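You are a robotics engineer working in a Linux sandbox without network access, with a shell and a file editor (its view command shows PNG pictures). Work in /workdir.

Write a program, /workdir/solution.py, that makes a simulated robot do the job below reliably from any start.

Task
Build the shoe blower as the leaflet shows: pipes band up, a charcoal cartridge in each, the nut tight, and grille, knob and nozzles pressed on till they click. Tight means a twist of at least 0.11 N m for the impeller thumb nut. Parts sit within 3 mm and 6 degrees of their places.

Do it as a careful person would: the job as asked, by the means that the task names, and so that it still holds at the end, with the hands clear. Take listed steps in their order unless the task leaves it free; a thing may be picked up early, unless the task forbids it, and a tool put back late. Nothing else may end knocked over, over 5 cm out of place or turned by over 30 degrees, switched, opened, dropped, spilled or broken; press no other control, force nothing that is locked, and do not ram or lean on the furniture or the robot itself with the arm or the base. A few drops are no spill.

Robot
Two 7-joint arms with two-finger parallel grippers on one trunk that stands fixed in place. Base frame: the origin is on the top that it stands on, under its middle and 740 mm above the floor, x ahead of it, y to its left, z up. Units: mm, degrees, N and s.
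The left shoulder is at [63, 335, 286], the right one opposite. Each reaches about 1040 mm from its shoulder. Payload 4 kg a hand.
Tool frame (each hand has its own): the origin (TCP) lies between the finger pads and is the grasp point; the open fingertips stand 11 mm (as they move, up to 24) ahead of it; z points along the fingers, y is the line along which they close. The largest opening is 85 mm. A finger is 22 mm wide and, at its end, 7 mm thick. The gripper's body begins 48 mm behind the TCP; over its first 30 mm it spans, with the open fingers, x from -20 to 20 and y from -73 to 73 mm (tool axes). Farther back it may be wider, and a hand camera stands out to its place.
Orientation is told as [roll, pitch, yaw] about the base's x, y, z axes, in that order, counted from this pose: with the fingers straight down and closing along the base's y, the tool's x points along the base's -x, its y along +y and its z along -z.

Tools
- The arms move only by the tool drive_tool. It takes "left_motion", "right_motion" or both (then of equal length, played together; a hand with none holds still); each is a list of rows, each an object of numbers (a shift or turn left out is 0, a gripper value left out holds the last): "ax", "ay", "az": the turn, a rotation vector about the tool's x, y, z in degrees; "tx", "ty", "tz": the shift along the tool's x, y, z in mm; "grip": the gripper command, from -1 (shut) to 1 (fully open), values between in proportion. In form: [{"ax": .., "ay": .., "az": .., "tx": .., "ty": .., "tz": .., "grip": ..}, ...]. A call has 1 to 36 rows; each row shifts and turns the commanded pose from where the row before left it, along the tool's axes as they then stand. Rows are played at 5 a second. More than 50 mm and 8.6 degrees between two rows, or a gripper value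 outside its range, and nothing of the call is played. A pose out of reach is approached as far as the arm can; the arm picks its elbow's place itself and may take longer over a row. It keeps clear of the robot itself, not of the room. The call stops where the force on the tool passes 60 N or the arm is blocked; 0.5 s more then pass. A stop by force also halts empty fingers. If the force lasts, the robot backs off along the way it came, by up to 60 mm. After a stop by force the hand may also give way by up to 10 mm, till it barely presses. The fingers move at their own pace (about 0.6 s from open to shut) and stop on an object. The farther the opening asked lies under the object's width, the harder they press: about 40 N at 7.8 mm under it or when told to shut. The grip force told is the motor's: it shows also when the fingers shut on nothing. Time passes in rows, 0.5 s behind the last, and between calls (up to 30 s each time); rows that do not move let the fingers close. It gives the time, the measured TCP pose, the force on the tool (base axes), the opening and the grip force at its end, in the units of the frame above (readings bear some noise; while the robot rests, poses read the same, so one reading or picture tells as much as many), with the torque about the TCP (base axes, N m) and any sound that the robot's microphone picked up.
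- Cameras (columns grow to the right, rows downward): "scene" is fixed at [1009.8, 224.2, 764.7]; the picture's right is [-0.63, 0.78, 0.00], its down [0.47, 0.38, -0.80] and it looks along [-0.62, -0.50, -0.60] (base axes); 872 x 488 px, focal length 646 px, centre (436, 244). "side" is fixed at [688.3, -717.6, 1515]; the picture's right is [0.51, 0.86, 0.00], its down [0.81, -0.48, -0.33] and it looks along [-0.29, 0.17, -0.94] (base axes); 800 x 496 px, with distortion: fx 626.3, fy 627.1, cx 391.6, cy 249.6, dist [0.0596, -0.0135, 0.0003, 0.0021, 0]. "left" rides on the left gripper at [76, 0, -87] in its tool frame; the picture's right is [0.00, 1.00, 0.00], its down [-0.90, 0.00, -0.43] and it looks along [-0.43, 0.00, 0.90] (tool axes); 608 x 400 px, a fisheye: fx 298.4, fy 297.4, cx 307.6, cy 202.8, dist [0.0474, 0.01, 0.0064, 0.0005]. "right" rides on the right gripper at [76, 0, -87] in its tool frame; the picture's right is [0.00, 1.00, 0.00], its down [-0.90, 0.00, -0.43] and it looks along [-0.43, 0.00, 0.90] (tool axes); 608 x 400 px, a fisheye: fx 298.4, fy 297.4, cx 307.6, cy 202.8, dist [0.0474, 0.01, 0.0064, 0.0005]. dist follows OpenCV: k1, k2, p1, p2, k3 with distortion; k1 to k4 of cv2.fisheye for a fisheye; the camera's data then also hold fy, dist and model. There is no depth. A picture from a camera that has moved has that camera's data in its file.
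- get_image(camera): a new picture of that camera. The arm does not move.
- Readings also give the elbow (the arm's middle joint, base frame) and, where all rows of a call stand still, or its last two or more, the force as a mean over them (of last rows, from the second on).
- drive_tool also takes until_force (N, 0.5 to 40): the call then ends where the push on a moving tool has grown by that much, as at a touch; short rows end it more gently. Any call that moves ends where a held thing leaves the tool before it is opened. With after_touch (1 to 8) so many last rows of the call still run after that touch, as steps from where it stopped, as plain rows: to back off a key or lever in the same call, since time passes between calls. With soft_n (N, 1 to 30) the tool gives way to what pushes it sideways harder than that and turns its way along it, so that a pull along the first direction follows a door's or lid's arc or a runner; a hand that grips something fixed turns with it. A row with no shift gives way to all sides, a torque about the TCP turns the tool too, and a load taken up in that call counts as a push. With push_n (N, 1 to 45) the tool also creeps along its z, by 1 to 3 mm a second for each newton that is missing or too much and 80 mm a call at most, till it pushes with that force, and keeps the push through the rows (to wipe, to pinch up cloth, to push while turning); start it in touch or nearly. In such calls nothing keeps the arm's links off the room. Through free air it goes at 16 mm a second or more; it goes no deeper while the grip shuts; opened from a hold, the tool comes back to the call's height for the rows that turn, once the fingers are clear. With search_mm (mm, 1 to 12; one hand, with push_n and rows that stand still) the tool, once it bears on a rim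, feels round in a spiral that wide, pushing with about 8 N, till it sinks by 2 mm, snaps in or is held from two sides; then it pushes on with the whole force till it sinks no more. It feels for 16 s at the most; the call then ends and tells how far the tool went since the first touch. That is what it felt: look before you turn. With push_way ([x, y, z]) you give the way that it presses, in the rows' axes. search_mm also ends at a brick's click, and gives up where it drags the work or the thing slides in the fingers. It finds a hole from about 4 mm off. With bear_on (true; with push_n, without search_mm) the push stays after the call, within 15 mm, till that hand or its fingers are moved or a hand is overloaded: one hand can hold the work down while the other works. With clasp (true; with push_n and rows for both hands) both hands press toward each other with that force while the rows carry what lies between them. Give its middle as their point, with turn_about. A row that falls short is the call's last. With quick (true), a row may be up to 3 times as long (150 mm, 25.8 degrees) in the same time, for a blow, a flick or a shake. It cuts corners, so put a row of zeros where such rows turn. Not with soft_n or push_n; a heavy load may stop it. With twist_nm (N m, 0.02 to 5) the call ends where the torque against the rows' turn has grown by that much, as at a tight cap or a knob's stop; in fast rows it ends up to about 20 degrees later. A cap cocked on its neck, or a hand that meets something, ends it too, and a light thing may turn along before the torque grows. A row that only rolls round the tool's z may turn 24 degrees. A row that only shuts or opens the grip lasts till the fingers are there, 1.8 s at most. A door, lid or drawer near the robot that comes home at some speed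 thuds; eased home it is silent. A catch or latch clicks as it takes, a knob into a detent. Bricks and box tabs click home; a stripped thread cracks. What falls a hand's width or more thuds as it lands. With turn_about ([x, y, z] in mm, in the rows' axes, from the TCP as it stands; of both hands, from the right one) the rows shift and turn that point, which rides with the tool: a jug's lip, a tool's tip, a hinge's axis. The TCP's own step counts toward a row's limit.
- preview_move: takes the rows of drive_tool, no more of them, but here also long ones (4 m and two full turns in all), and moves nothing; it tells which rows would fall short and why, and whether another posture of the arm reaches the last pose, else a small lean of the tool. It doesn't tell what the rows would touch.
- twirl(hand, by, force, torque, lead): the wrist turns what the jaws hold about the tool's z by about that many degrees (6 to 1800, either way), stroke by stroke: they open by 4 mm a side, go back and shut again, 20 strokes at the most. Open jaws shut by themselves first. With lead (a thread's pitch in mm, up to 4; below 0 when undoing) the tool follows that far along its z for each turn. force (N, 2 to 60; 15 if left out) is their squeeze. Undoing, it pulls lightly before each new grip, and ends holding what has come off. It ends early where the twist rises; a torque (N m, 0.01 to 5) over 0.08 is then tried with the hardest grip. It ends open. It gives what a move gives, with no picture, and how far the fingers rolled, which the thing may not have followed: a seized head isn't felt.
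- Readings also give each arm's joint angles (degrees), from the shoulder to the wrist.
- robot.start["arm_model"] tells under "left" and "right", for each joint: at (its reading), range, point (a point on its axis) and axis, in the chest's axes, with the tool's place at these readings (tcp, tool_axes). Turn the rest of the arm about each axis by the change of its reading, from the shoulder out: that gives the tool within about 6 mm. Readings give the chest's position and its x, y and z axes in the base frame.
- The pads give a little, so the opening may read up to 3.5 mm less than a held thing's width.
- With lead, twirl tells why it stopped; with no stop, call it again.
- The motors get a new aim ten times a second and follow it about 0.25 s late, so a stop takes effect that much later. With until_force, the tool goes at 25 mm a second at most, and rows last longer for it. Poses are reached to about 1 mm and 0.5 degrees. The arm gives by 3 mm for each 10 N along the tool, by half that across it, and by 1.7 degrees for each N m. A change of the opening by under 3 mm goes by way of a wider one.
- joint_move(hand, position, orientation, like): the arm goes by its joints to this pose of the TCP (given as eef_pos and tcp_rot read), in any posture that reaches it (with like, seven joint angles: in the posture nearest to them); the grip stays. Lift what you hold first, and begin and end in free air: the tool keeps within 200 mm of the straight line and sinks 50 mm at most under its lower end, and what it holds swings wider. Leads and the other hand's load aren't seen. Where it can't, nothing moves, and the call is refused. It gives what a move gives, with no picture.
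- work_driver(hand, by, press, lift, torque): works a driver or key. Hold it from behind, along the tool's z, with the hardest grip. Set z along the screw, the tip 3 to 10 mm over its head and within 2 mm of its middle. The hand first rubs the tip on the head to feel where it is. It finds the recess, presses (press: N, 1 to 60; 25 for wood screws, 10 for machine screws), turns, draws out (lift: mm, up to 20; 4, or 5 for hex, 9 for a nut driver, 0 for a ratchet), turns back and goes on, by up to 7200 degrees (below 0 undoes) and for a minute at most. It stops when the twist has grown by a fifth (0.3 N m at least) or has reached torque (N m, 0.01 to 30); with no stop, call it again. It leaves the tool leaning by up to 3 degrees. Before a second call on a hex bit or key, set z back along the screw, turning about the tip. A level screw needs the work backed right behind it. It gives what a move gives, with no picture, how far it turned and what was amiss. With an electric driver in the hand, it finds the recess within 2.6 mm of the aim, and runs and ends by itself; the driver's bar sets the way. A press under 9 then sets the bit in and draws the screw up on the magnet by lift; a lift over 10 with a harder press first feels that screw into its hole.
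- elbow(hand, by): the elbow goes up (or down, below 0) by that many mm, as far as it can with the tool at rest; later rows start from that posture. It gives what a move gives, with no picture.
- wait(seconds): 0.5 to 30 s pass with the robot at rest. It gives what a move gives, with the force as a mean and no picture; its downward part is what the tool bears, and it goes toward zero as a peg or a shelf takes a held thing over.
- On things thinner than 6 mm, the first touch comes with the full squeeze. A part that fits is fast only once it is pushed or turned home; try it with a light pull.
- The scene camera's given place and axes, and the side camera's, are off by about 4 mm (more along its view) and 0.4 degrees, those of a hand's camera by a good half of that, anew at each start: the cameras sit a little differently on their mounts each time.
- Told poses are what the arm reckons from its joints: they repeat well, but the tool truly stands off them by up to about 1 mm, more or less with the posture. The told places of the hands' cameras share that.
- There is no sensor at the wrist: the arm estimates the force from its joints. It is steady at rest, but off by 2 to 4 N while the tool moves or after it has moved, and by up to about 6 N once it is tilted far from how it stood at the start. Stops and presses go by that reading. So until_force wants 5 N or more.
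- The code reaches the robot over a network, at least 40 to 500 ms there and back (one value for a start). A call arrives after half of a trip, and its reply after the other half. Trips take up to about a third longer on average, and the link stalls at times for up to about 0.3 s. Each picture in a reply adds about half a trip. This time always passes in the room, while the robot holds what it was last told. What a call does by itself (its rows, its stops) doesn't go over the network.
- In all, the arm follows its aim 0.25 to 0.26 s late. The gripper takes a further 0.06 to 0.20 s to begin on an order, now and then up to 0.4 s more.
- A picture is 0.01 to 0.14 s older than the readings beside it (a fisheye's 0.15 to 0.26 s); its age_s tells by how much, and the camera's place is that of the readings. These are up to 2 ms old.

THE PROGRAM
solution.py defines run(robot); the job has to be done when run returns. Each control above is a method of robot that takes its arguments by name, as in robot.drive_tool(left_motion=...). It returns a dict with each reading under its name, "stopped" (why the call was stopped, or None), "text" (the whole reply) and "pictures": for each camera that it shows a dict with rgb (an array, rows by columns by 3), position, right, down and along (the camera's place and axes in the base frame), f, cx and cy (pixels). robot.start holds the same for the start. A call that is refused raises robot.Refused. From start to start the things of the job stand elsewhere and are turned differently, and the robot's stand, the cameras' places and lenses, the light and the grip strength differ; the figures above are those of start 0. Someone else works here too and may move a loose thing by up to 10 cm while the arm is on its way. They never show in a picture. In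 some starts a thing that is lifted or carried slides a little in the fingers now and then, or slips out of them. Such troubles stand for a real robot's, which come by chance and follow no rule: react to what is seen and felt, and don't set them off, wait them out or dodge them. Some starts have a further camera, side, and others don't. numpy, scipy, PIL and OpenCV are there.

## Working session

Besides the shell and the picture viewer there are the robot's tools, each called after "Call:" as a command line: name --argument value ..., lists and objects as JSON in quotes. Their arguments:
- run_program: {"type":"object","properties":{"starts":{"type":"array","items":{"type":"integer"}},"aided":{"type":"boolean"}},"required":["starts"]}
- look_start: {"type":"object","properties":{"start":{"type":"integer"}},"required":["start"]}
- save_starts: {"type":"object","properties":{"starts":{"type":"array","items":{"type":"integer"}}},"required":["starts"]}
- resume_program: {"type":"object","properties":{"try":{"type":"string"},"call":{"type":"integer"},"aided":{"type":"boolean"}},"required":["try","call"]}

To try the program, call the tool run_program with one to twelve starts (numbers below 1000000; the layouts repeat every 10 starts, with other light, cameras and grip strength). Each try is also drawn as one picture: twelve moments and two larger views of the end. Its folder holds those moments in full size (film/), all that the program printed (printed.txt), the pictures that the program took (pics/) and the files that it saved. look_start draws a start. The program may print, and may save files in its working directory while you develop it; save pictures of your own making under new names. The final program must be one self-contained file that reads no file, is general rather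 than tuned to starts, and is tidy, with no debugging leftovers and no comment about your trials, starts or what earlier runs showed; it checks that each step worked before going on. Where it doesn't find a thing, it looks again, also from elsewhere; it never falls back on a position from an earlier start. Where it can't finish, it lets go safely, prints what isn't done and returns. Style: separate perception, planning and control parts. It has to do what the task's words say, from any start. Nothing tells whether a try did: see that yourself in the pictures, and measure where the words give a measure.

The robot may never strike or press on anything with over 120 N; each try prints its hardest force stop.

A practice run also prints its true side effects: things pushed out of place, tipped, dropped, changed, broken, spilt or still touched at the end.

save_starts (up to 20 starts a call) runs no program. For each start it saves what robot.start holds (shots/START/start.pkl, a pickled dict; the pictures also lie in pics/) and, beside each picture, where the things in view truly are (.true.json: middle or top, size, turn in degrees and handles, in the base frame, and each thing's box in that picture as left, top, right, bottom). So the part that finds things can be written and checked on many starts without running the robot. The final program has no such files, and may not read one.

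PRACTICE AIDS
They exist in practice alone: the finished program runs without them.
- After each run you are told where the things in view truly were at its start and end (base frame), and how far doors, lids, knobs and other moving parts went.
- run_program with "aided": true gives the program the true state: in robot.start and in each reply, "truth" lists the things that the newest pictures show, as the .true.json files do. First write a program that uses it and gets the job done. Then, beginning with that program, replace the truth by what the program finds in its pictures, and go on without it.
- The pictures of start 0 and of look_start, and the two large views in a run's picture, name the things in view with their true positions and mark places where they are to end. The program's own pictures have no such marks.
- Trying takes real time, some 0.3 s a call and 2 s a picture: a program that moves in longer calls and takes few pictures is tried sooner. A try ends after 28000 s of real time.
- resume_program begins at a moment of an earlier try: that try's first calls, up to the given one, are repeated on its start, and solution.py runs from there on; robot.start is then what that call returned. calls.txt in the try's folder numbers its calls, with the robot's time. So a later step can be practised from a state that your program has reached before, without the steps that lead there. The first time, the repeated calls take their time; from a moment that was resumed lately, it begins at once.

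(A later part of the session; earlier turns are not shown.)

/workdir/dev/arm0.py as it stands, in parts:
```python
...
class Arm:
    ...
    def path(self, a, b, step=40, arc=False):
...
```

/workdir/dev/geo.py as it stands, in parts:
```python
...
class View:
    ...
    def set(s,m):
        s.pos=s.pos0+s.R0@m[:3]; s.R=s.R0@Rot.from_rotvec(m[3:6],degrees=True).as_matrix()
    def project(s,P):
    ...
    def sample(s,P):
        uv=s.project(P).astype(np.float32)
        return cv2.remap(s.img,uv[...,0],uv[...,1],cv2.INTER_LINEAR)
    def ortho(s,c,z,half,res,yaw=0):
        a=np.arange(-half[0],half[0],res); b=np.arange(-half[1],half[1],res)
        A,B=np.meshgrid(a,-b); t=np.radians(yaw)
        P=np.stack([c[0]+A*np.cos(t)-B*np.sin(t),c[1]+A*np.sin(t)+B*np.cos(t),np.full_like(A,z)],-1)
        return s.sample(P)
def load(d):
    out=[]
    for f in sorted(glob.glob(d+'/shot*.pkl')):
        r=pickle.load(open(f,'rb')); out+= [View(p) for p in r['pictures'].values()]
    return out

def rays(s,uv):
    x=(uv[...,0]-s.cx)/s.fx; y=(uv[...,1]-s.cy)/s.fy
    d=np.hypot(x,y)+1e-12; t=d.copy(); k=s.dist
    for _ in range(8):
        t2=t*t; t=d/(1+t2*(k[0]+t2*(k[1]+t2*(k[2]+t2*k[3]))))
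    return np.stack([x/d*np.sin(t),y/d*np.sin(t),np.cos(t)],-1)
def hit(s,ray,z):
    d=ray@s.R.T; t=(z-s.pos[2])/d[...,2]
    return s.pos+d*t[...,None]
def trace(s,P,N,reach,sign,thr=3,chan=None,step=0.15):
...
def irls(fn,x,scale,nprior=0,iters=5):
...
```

View /tmp/m.png

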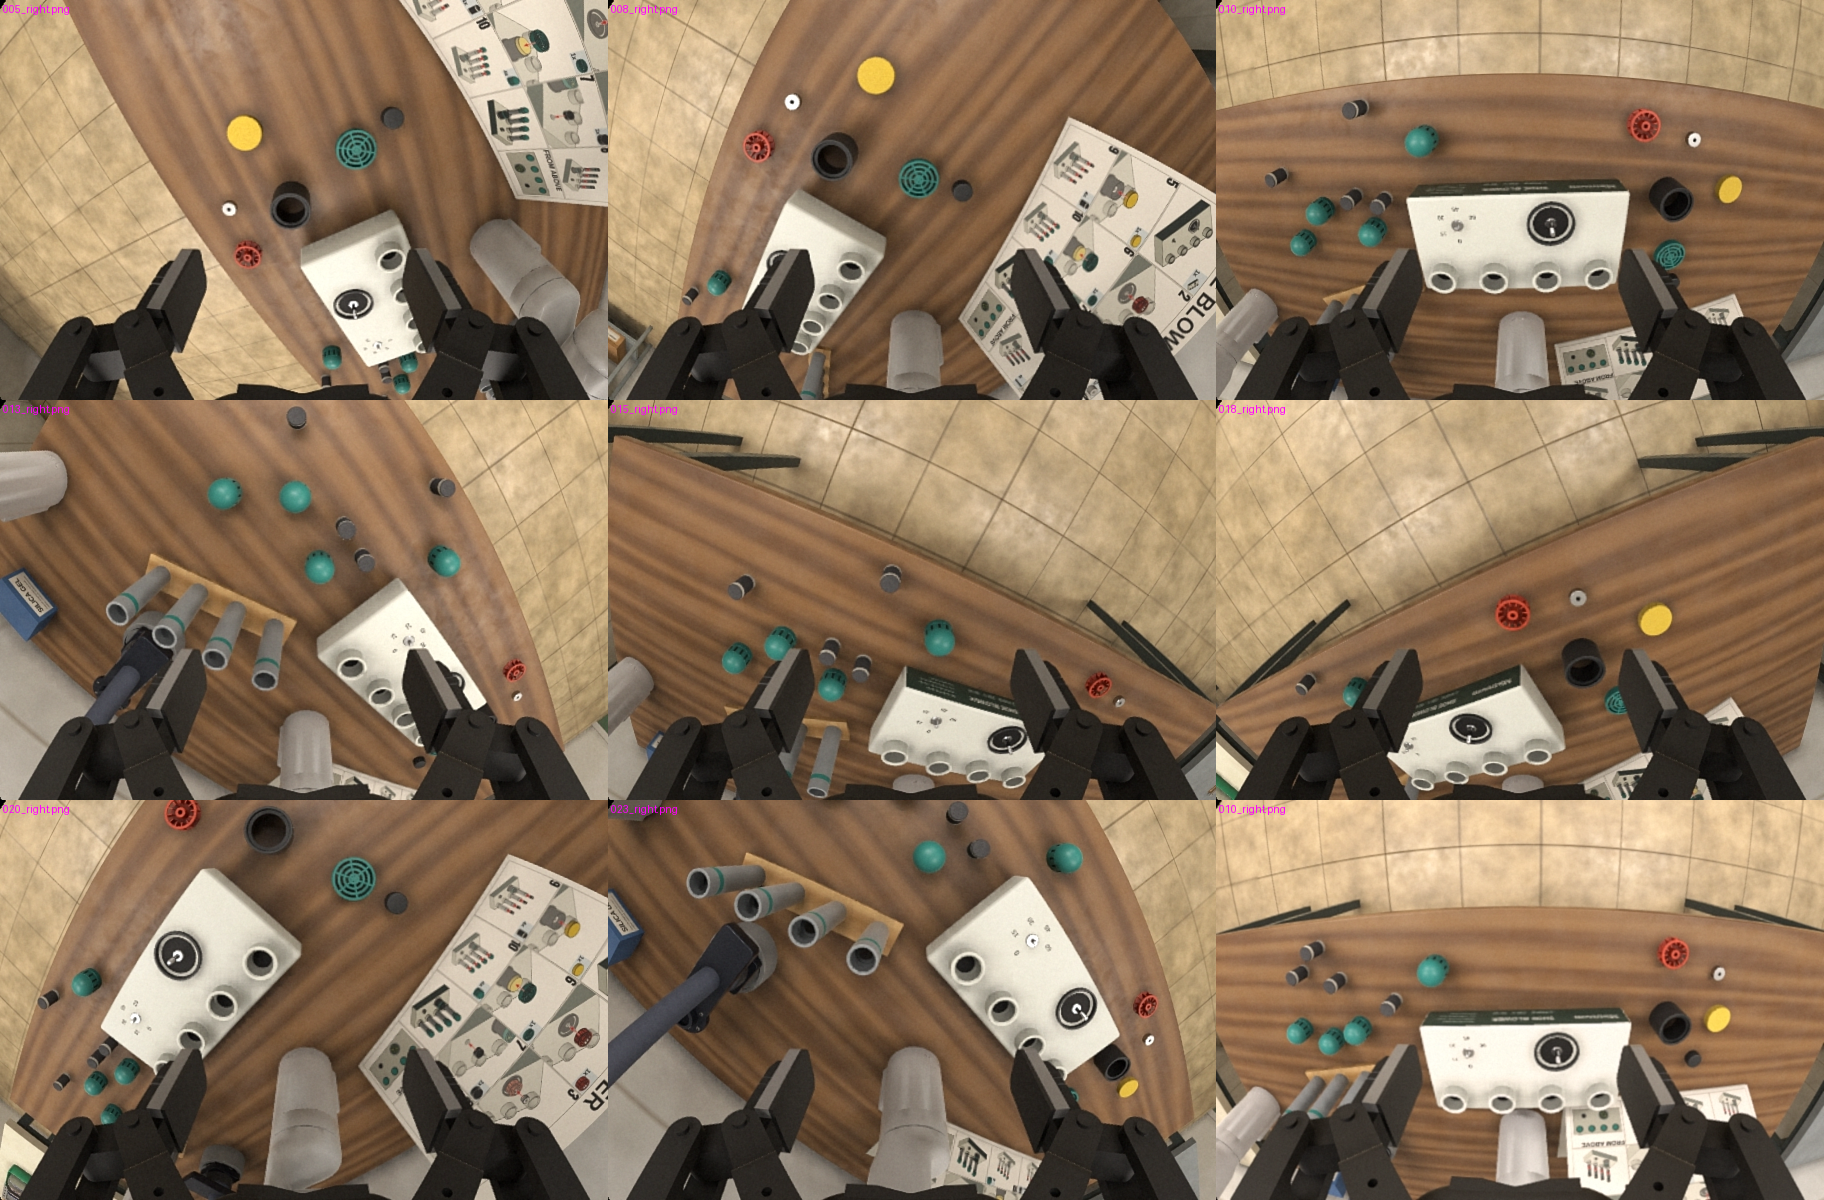

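```bash
cd /workdir; cat >> dev/geo.py <<'EOF'
import json, os
def pic_of(png):
    p=json.load(open(png[:-4]+'.json')); p['rgb']=cv2.imread(png)[...,::-1].copy()
    for k in ('position','right','down','along','dist'):
        if k in p: p[k]=np.array(p[k],float)
    return p
def truth_of(start):
    T={}
    for f in glob.glob(f'/workdir/shots/{start%10}/pics/*.true.json'):
        for t in json.load(open(f))['things']: T[(t['name'],tuple(t['centre']))]=t
    return list(T.values())
EOF
cat > /tmp/t.py <<'EOF'
import sys; sys.path.insert(0,'/workdir/dev')
from geo import *
np.set_printoptions(precision=2,suppress=True,linewidth=200)
S={}
for st in [0,11,2,13,4,15,6,17,8,19]:
    tb=[]
    for f in sorted(glob.glob(f'/workdir/runs/005_start{st}/pics/*right.png'))[1:]:
        v=View(pic_of(f)); L=np.log(v.img[:230]+3); a=L[...,0]-L[...,1]; b=L[...,2]-L[...,1]
        m=(a>0.22)&(a<0.7)&(b<-0.15)&(b>-0.8)
        tab=np.median(L[m],0); tb.append(tab)
        for t in truth_of(st):
            c=np.array(t['centre']); z=t['foot_top_z'][1]; R=t['size'][0]/2; n=t['name']
            rad={'fan cowl':.9,'air pipe':.9,'fan impeller':.93,'intake grille':.94,'impeller thumb nut':.65}.get(n,.5)*R
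            if n=='blower base': z=56; rad=12
            an=np.linspace(0,6.28,24); ring=np.c_[np.cos(an),np.sin(an),0*an]
            for nm,P in ((n,np.r_[c[:2],z]+rad*ring),('table',np.r_[c[:2],0]+(R+14)*ring)):
                if nm=='table' and n in('blower base','air pipe'): continue
                uv=v.project(P)
                if uv[:,1].max()>230 or uv[:,1].min()<3 or uv[:,0].min()<60 or uv[:,0].max()>550: continue
                l=np.median(np.log(v.sample(P[None])[0]+3),0)-tab
                S.setdefault(nm,[]).append([l[0]-l[1],l[2]-l[1],l[1]])
    tb=np.array(tb); print(st,'r-g',np.percentile(tb[:,0]-tb[:,1],[0,50,100]),'b-g',np.percentile(tb[:,2]-tb[:,1],[0,50,100]),'g',np.exp(np.percentile(tb[:,1],[0,50,100])).round())
for n,a in S.items():
    a=np.array(a); print(f'{n:20}',len(a),*[np.percentile(a[:,k],[2,15,50,85,98]) for k in range(3)])
EOF
python3 /tmp/t.py
```

```text
0 r-g [0.26 0.28 0.29] b-g [-0.38 -0.37 -0.32] g [ 88. 102. 112.]
11 r-g [0.24 0.24 0.24] b-g [-0.31 -0.3  -0.28] g [ 86. 101. 107.]
2 r-g [0.23 0.24 0.24] b-g [-0.29 -0.28 -0.26] g [ 87.  98. 116.]
13 r-g [0.28 0.29 0.3 ] b-g [-0.34 -0.33 -0.29] g [ 90. 103. 112.]
4 r-g [0.32 0.35 0.35] b-g [-0.4  -0.37 -0.34] g [109. 116. 123.]
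15 r-g [0.26 0.28 0.29] b-g [-0.34 -0.33 -0.29] g [101. 116. 130.]
6 r-g [0.27 0.3  0.31] b-g [-0.35 -0.32 -0.28] g [103. 115. 128.]
17 r-g [0.24 0.27 0.27] b-g [-0.28 -0.27 -0.21] g [ 77. 108. 118.]
8 r-g [0.23 0.25 0.26] b-g [-0.3  -0.28 -0.25] g [ 84.  94. 103.]
19 r-g [0.28 0.3  0.32] b-g [-0.37 -0.36 -0.32] g [114. 132. 142.]
fan impeller         44 [0.14 0.2  0.3  0.47 0.58] [-0.04  0.03  0.09  0.15  0.18] [-0.35 -0.28 -0.15 -0.01  0.14]
table                411 [-0.14 -0.05 -0.02  0.01  0.03] [-0.04 -0.    0.05  0.1   0.16] [-0.3  -0.17 -0.03  0.1   0.22]
fan cowl             42 [-0.27 -0.25 -0.23 -0.2  -0.16] [0.21 0.24 0.26 0.29 0.31] [-0.72 -0.56 -0.48 -0.33 -0.15]
filter pad           52 [-0.27 -0.21 -0.12 -0.1  -0.09] [-0.67 -0.64 -0.61 -0.48 -0.34] [0.58 0.6  0.65 0.73 0.78]
intake grille        35 [-0.87 -0.69 -0.6  -0.44 -0.32] [0.08 0.14 0.18 0.21 0.24] [-0.33 -0.16 -0.07  0.06  0.2 ]
timer knob           46 [-0.28 -0.27 -0.25 -0.24 -0.23] [0.23 0.25 0.28 0.3  0.31] [-0.55 -0.51 -0.43 -0.35 -0.12]
impeller thumb nut   50 [-0.33 -0.27 -0.24 -0.22 -0.19] [0.23 0.24 0.27 0.31 0.35] [0.31 0.39 0.55 0.77 0.84]
charcoal cartridge   129 [-0.26 -0.26 -0.24 -0.22 -0.2 ] [0.24 0.28 0.3  0.32 0.33] [-0.3  -0.22 -0.16 -0.04  0.02]
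air pipe             47 [-0.27 -0.26 -0.21 -0.11 -0.05] [0.08 0.17 0.27 0.3  0.31] [-0.18  0.07  0.28  0.4   0.46]
air nozzle           35 [-1.06 -1.01 -0.83 -0.69 -0.49] [0.19 0.21 0.23 0.25 0.26] [0.19 0.26 0.34 0.46 0.52]
blower base          18 [-0.34 -0.29 -0.27 -0.26 -0.24] [0.21 0.24 0.26 0.31 0.34] [0.68 0.74 0.87 0.98 1.03]
```

```bash
cd /workdir; cat > /tmp/t.py <<'EOF'
import sys; sys.path.insert(0,'/workdir/dev')
from geo import *
from scipy.optimize import minimize
from scipy.signal import find_peaks
np.set_printoptions(precision=2,suppress=True,linewidth=200)
D='/workdir/runs/003_start7/pics/'; m=np.array([-0.17,3.0,1.49,-0.39,0.1,-0.22])
an=np.radians(np.arange(0,360,4.)); N=np.c_[np.cos(an),np.sin(an),0*an]
def polar(v,c,z,rs): return v.sample(np.r_[c,z]+N[:,None]*rs[None,:,None])
tiles=[]
for name,f,c,z,R in [('knob','004_right',(447,-447),18,15),('grille','007_right',(413,-368),14,29),('pad','009_right',(523,-409),14,24.5),('cowl','012_right',(599,-315),46,29),('nut','015_right',(697,-314),12,11),('imp','017_right',(680,-240),18,23),('cart','040_left',(326,49),40,12),('pipe','044_left',(190,-127),140,16),('nozzle','038_left',(249,-59),24,20.5)]:
    v=View(pic_of(D+f+'.png'),m if 'right' in f else np.zeros(6)); v.img=cv2.GaussianBlur(v.rgb.astype(np.float32),(0,0),0.5)
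    rs=np.arange(1,R+3,0.1); rr=np.arange(R-2,R+2,0.1)
    def cost(c,rs=rr): 
        g=np.linalg.norm(np.diff(polar(v,c,z,rs),axis=1,n=1),axis=2); return -cv2.GaussianBlur(np.sqrt(g).mean(0)[None],(0,0),1.5).max()
    best=min(((cost(np.array(c)+[dx,dy]),dx,dy) for dx in np.arange(-4,4,.5) for dy in np.arange(-4,4,.5)))
    c=minimize(cost,np.array(c)+best[1:],method='Nelder-Mead',options=dict(initial_simplex=np.array(c)+best[1:]+np.array([[0,0],[.3,0],[0,.3]]))).x
    P=polar(v,c,z,rs); g=np.linalg.norm(np.diff(np.median(P,0),axis=0),axis=1)*10; g=cv2.GaussianBlur(g[None],(0,0),2)[0]
    k=find_peaks(g,height=6,prominence=3)[0]; s=np.diff(np.median(P,0).mean(1))
    print(name,c,'cam',v.pos-np.r_[c,z],[(round(rs[i]+.05,1),int(g[i]*np.sign(s[i]))) for i in k])
    t=v.ortho(c,z,(36,36),0.2); t=(255*(t/255)**0.6).astype(np.uint8); tiles.append(t)
cv2.imwrite('/tmp/m.png',np.vstack([np.hstack(tiles[:5]),np.hstack(tiles[5:]+[tiles[0]*0])])[...,::-1])
# side profiles
for name,f,c,R,z0,z1 in [('cart','040_left',(276,140),12,-5,46),('pipe','038_left',(190,-127),16,90,145),('pipe','035_left',(242,-166),16,90,145),('nozzle','038_left',None,20.5,0,0)][:3]:
    v=View(pic_of(D+f+'.png')); d=v.pos[:2]-c; d/=np.linalg.norm(d); zs=np.arange(z0,z1,1.5)
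    print(name,[(z,int(p[0]),int(p[1])) for z,p in zip(zs.tolist(),v.sample(np.c_[np.tile(c+R*d,(len(zs),1)),zs][None])[0])])
EOF
python3 /tmp/t.py | sed 's/np.float64//g'
```

```text
knob [ 446.17 -445.86] cam [-72.53  -1.   137.25] [((14.7), 83)]
grille [ 411.33 -367.49] cam [-71.78   0.12 133.75] [((2.9), -42), ((4.3), 49), ((7.3), -119), ((9.6), -26), ((11.0), 142), ((14.3), -141), ((17.9), 137), ((21.1), -134), ((24.9), 141), ((28.3), -63)]
pad [ 520.96 -408.13] cam [-70.71  -1.44 131.25] [((23.9), -92)]
cowl [ 597.73 -314.17] cam [-30.98  -0.1  110.35] [((19.2), 30), ((22.8), -18), ((24.6), 35), ((28.3), 77)]
nut [ 695.91 -313.84] cam [-49.96  -0.93 124.65] [((3.1), 307), ((10.6), -160)]
imp [ 679.4 -239.8] cam [-42.85  -0.87 118.66] [((3.3), 161), ((7.0), -108), ((13.4), 17), ((14.6), 11), ((19.0), 91), ((22.2), -65)]
cart [326.02  45.65] cam [-50.52   3.45 117.5 ] [((11.5), 84)]
pipe [ 190.62 -130.71] cam [ -5.22   3.51 146.4 ] [((5.7), 50), ((10.2), 66), ((12.3), 115), ((15.7), -85)]
nozzle [251.83 -62.4 ] cam [-46.03   3.3  153.5 ] [((10.7), -7), ((21.6), -34)]
cart [(-5.0, 102, 93), (-3.5, 97, 90), (-2.0, 72, 68), (-0.5, 46, 43), (1.0, 37, 34), (2.5, 37, 34), (4.0, 38, 35), (5.5, 36, 34), (7.0, 36, 33), (8.5, 37, 35), (10.0, 38, 36), (11.5, 39, 36), (13.0, 38, 36), (14.5, 36, 35), (16.0, 35, 33), (17.5, 35, 33), (19.0, 36, 33), (20.5, 37, 35), (22.0, 39, 36), (23.5, 38, 35), (25.0, 49, 46), (26.5, 101, 96), (28.0, 131, 124), (29.5, 135, 127), (31.0, 121, 114), (32.5, 69, 65), (34.0, 64, 62), (35.5, 84, 82), (37.0, 94, 92), (38.5, 94, 91), (40.0, 95, 92), (41.5, 95, 92), (43.0, 96, 94), (44.5, 93, 90)]
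pipe [(90.0, 143, 143), (91.5, 143, 143), (93.0, 143, 144), (94.5, 143, 144), (96.0, 143, 144), (97.5, 142, 143), (99.0, 141, 142), (100.5, 140, 141), (102.0, 141, 143), (103.5, 141, 142), (105.0, 142, 143), (106.5, 143, 144), (108.0, 142, 144), (109.5, 142, 145), (111.0, 141, 142), (112.5, 139, 141), (114.0, 140, 141), (115.5, 140, 142), (117.0, 94, 130), (118.5, 50, 120), (120.0, 51, 120), (121.5, 50, 120), (123.0, 51, 120), (124.5, 107, 134), (126.0, 137, 139), (127.5, 140, 141), (129.0, 139, 141), (130.5, 140, 142), (132.0, 141, 143), (133.5, 141, 144), (135.0, 143, 145), (136.5, 143, 146), (138.0, 0, 0), (139.5, 0, 0), (141.0, 0, 0), (142.5, 0, 0), (144.0, 0, 0)]
pipe [(90.0, 124, 121), (91.5, 123, 121), (93.0, 122, 120), (94.5, 121, 120), (96.0, 121, 121), (97.5, 121, 121), (99.0, 121, 121), (100.5, 120, 120), (102.0, 119, 118), (103.5, 118, 117), (105.0, 117, 116), (106.5, 115, 115), (108.0, 114, 114), (109.5, 114, 113), (111.0, 113, 112), (112.5, 112, 112), (114.0, 112, 111), (115.5, 113, 112), (117.0, 113, 114), (118.5, 109, 115), (120.0, 90, 109), (121.5, 66, 100), (123.0, 52, 97), (124.5, 49, 98), (126.0, 53, 98), (127.5, 74, 105), (129.0, 102, 115), (130.5, 114, 118), (132.0, 117, 118), (133.5, 118, 117), (135.0, 117, 116), (136.5, 117, 116), (138.0, 117, 117), (139.5, 117, 116), (141.0, 116, 116), (142.5, 115, 115), (144.0, 119, 119)]
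```

View /tmp/m.png

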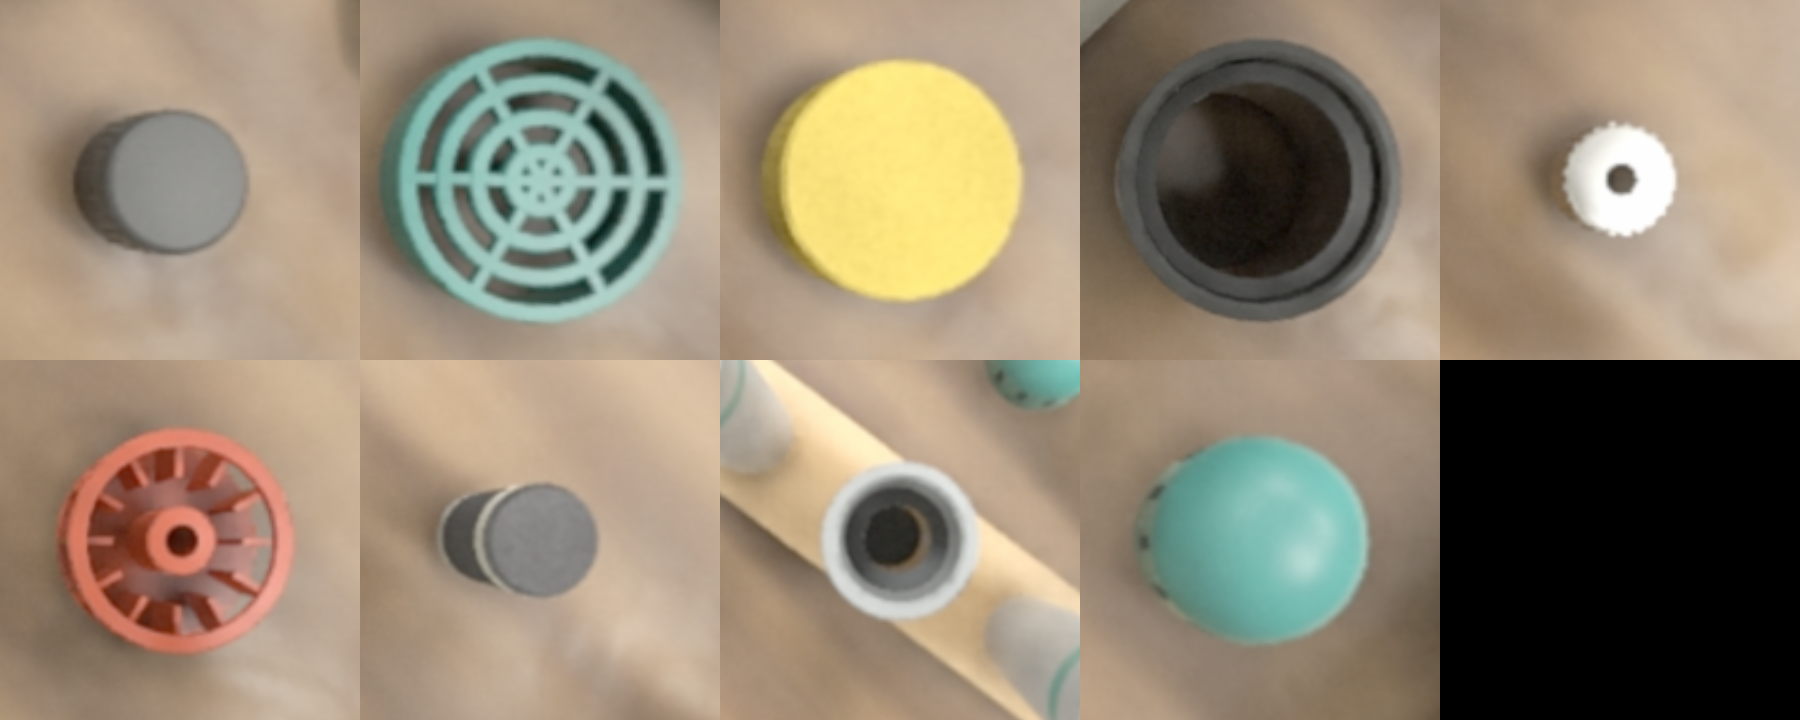

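```bash
cd /workdir; cat > /tmp/t.py <<'EOF'
import sys; sys.path.insert(0,'/workdir/dev')
from geo import *
np.set_printoptions(precision=2,suppress=True,linewidth=200)
g,m,dv=pickle.load(open('/tmp/ba.pkl','rb'))
V=load('/workdir/runs/004_start7')[3:]
an=np.radians(np.arange(0,360,10.)); N=np.c_[np.cos(an),np.sin(an),0*an]
for name,c,z,R,ch,sg in [('pad',(523,-409),14,24.5,(.5,.5,-1),-1),('grille',(413,-368),14,29,(-1,1,0),-1),('imp',(680,-240),18,23,(1,-1,0),-1),('cowl',(599,-315),46,29,(1,0,0),1)]:
    x=np.array([*c,z-2,R-.3])
    for reach in (4,2.5,1.5):
        M=[]
        for v,d in zip(V,dv):
            v.set(m); v.pos=v.pos+d; P=x[:3]+N*x[3]; k=((P-v.pos)*N).sum(1)>0
            if k.sum()<3: continue
            e,sc,ok=trace(v,P[k],N[k],reach,sg,thr=5,chan=ch)
            if len(e)>8: M.append((v,rays(v,e),sc))
        x,r=irls(lambda x:np.concatenate([sc*(np.linalg.norm(hit(v,ray,x[2])[:,:2]-x[:2],axis=1)-x[3]) for v,ray,sc in M]),x,.3)
    print(name,x,len(M),np.median(abs(r)))
EOF
python3 /tmp/t.py
```

```text
pad [ 522.48 -407.85   12.23   24.43] 8 0.09634071942446301
grille [ 412.2  -367.02   12.46   28.84] 9 0.10674678858999045
imp [ 679.39 -240.54   16.78   22.91] 7 0.11289230141877021
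cowl [ 597.57 -314.73   43.89   28.93] 7 0.11139063549924619
```

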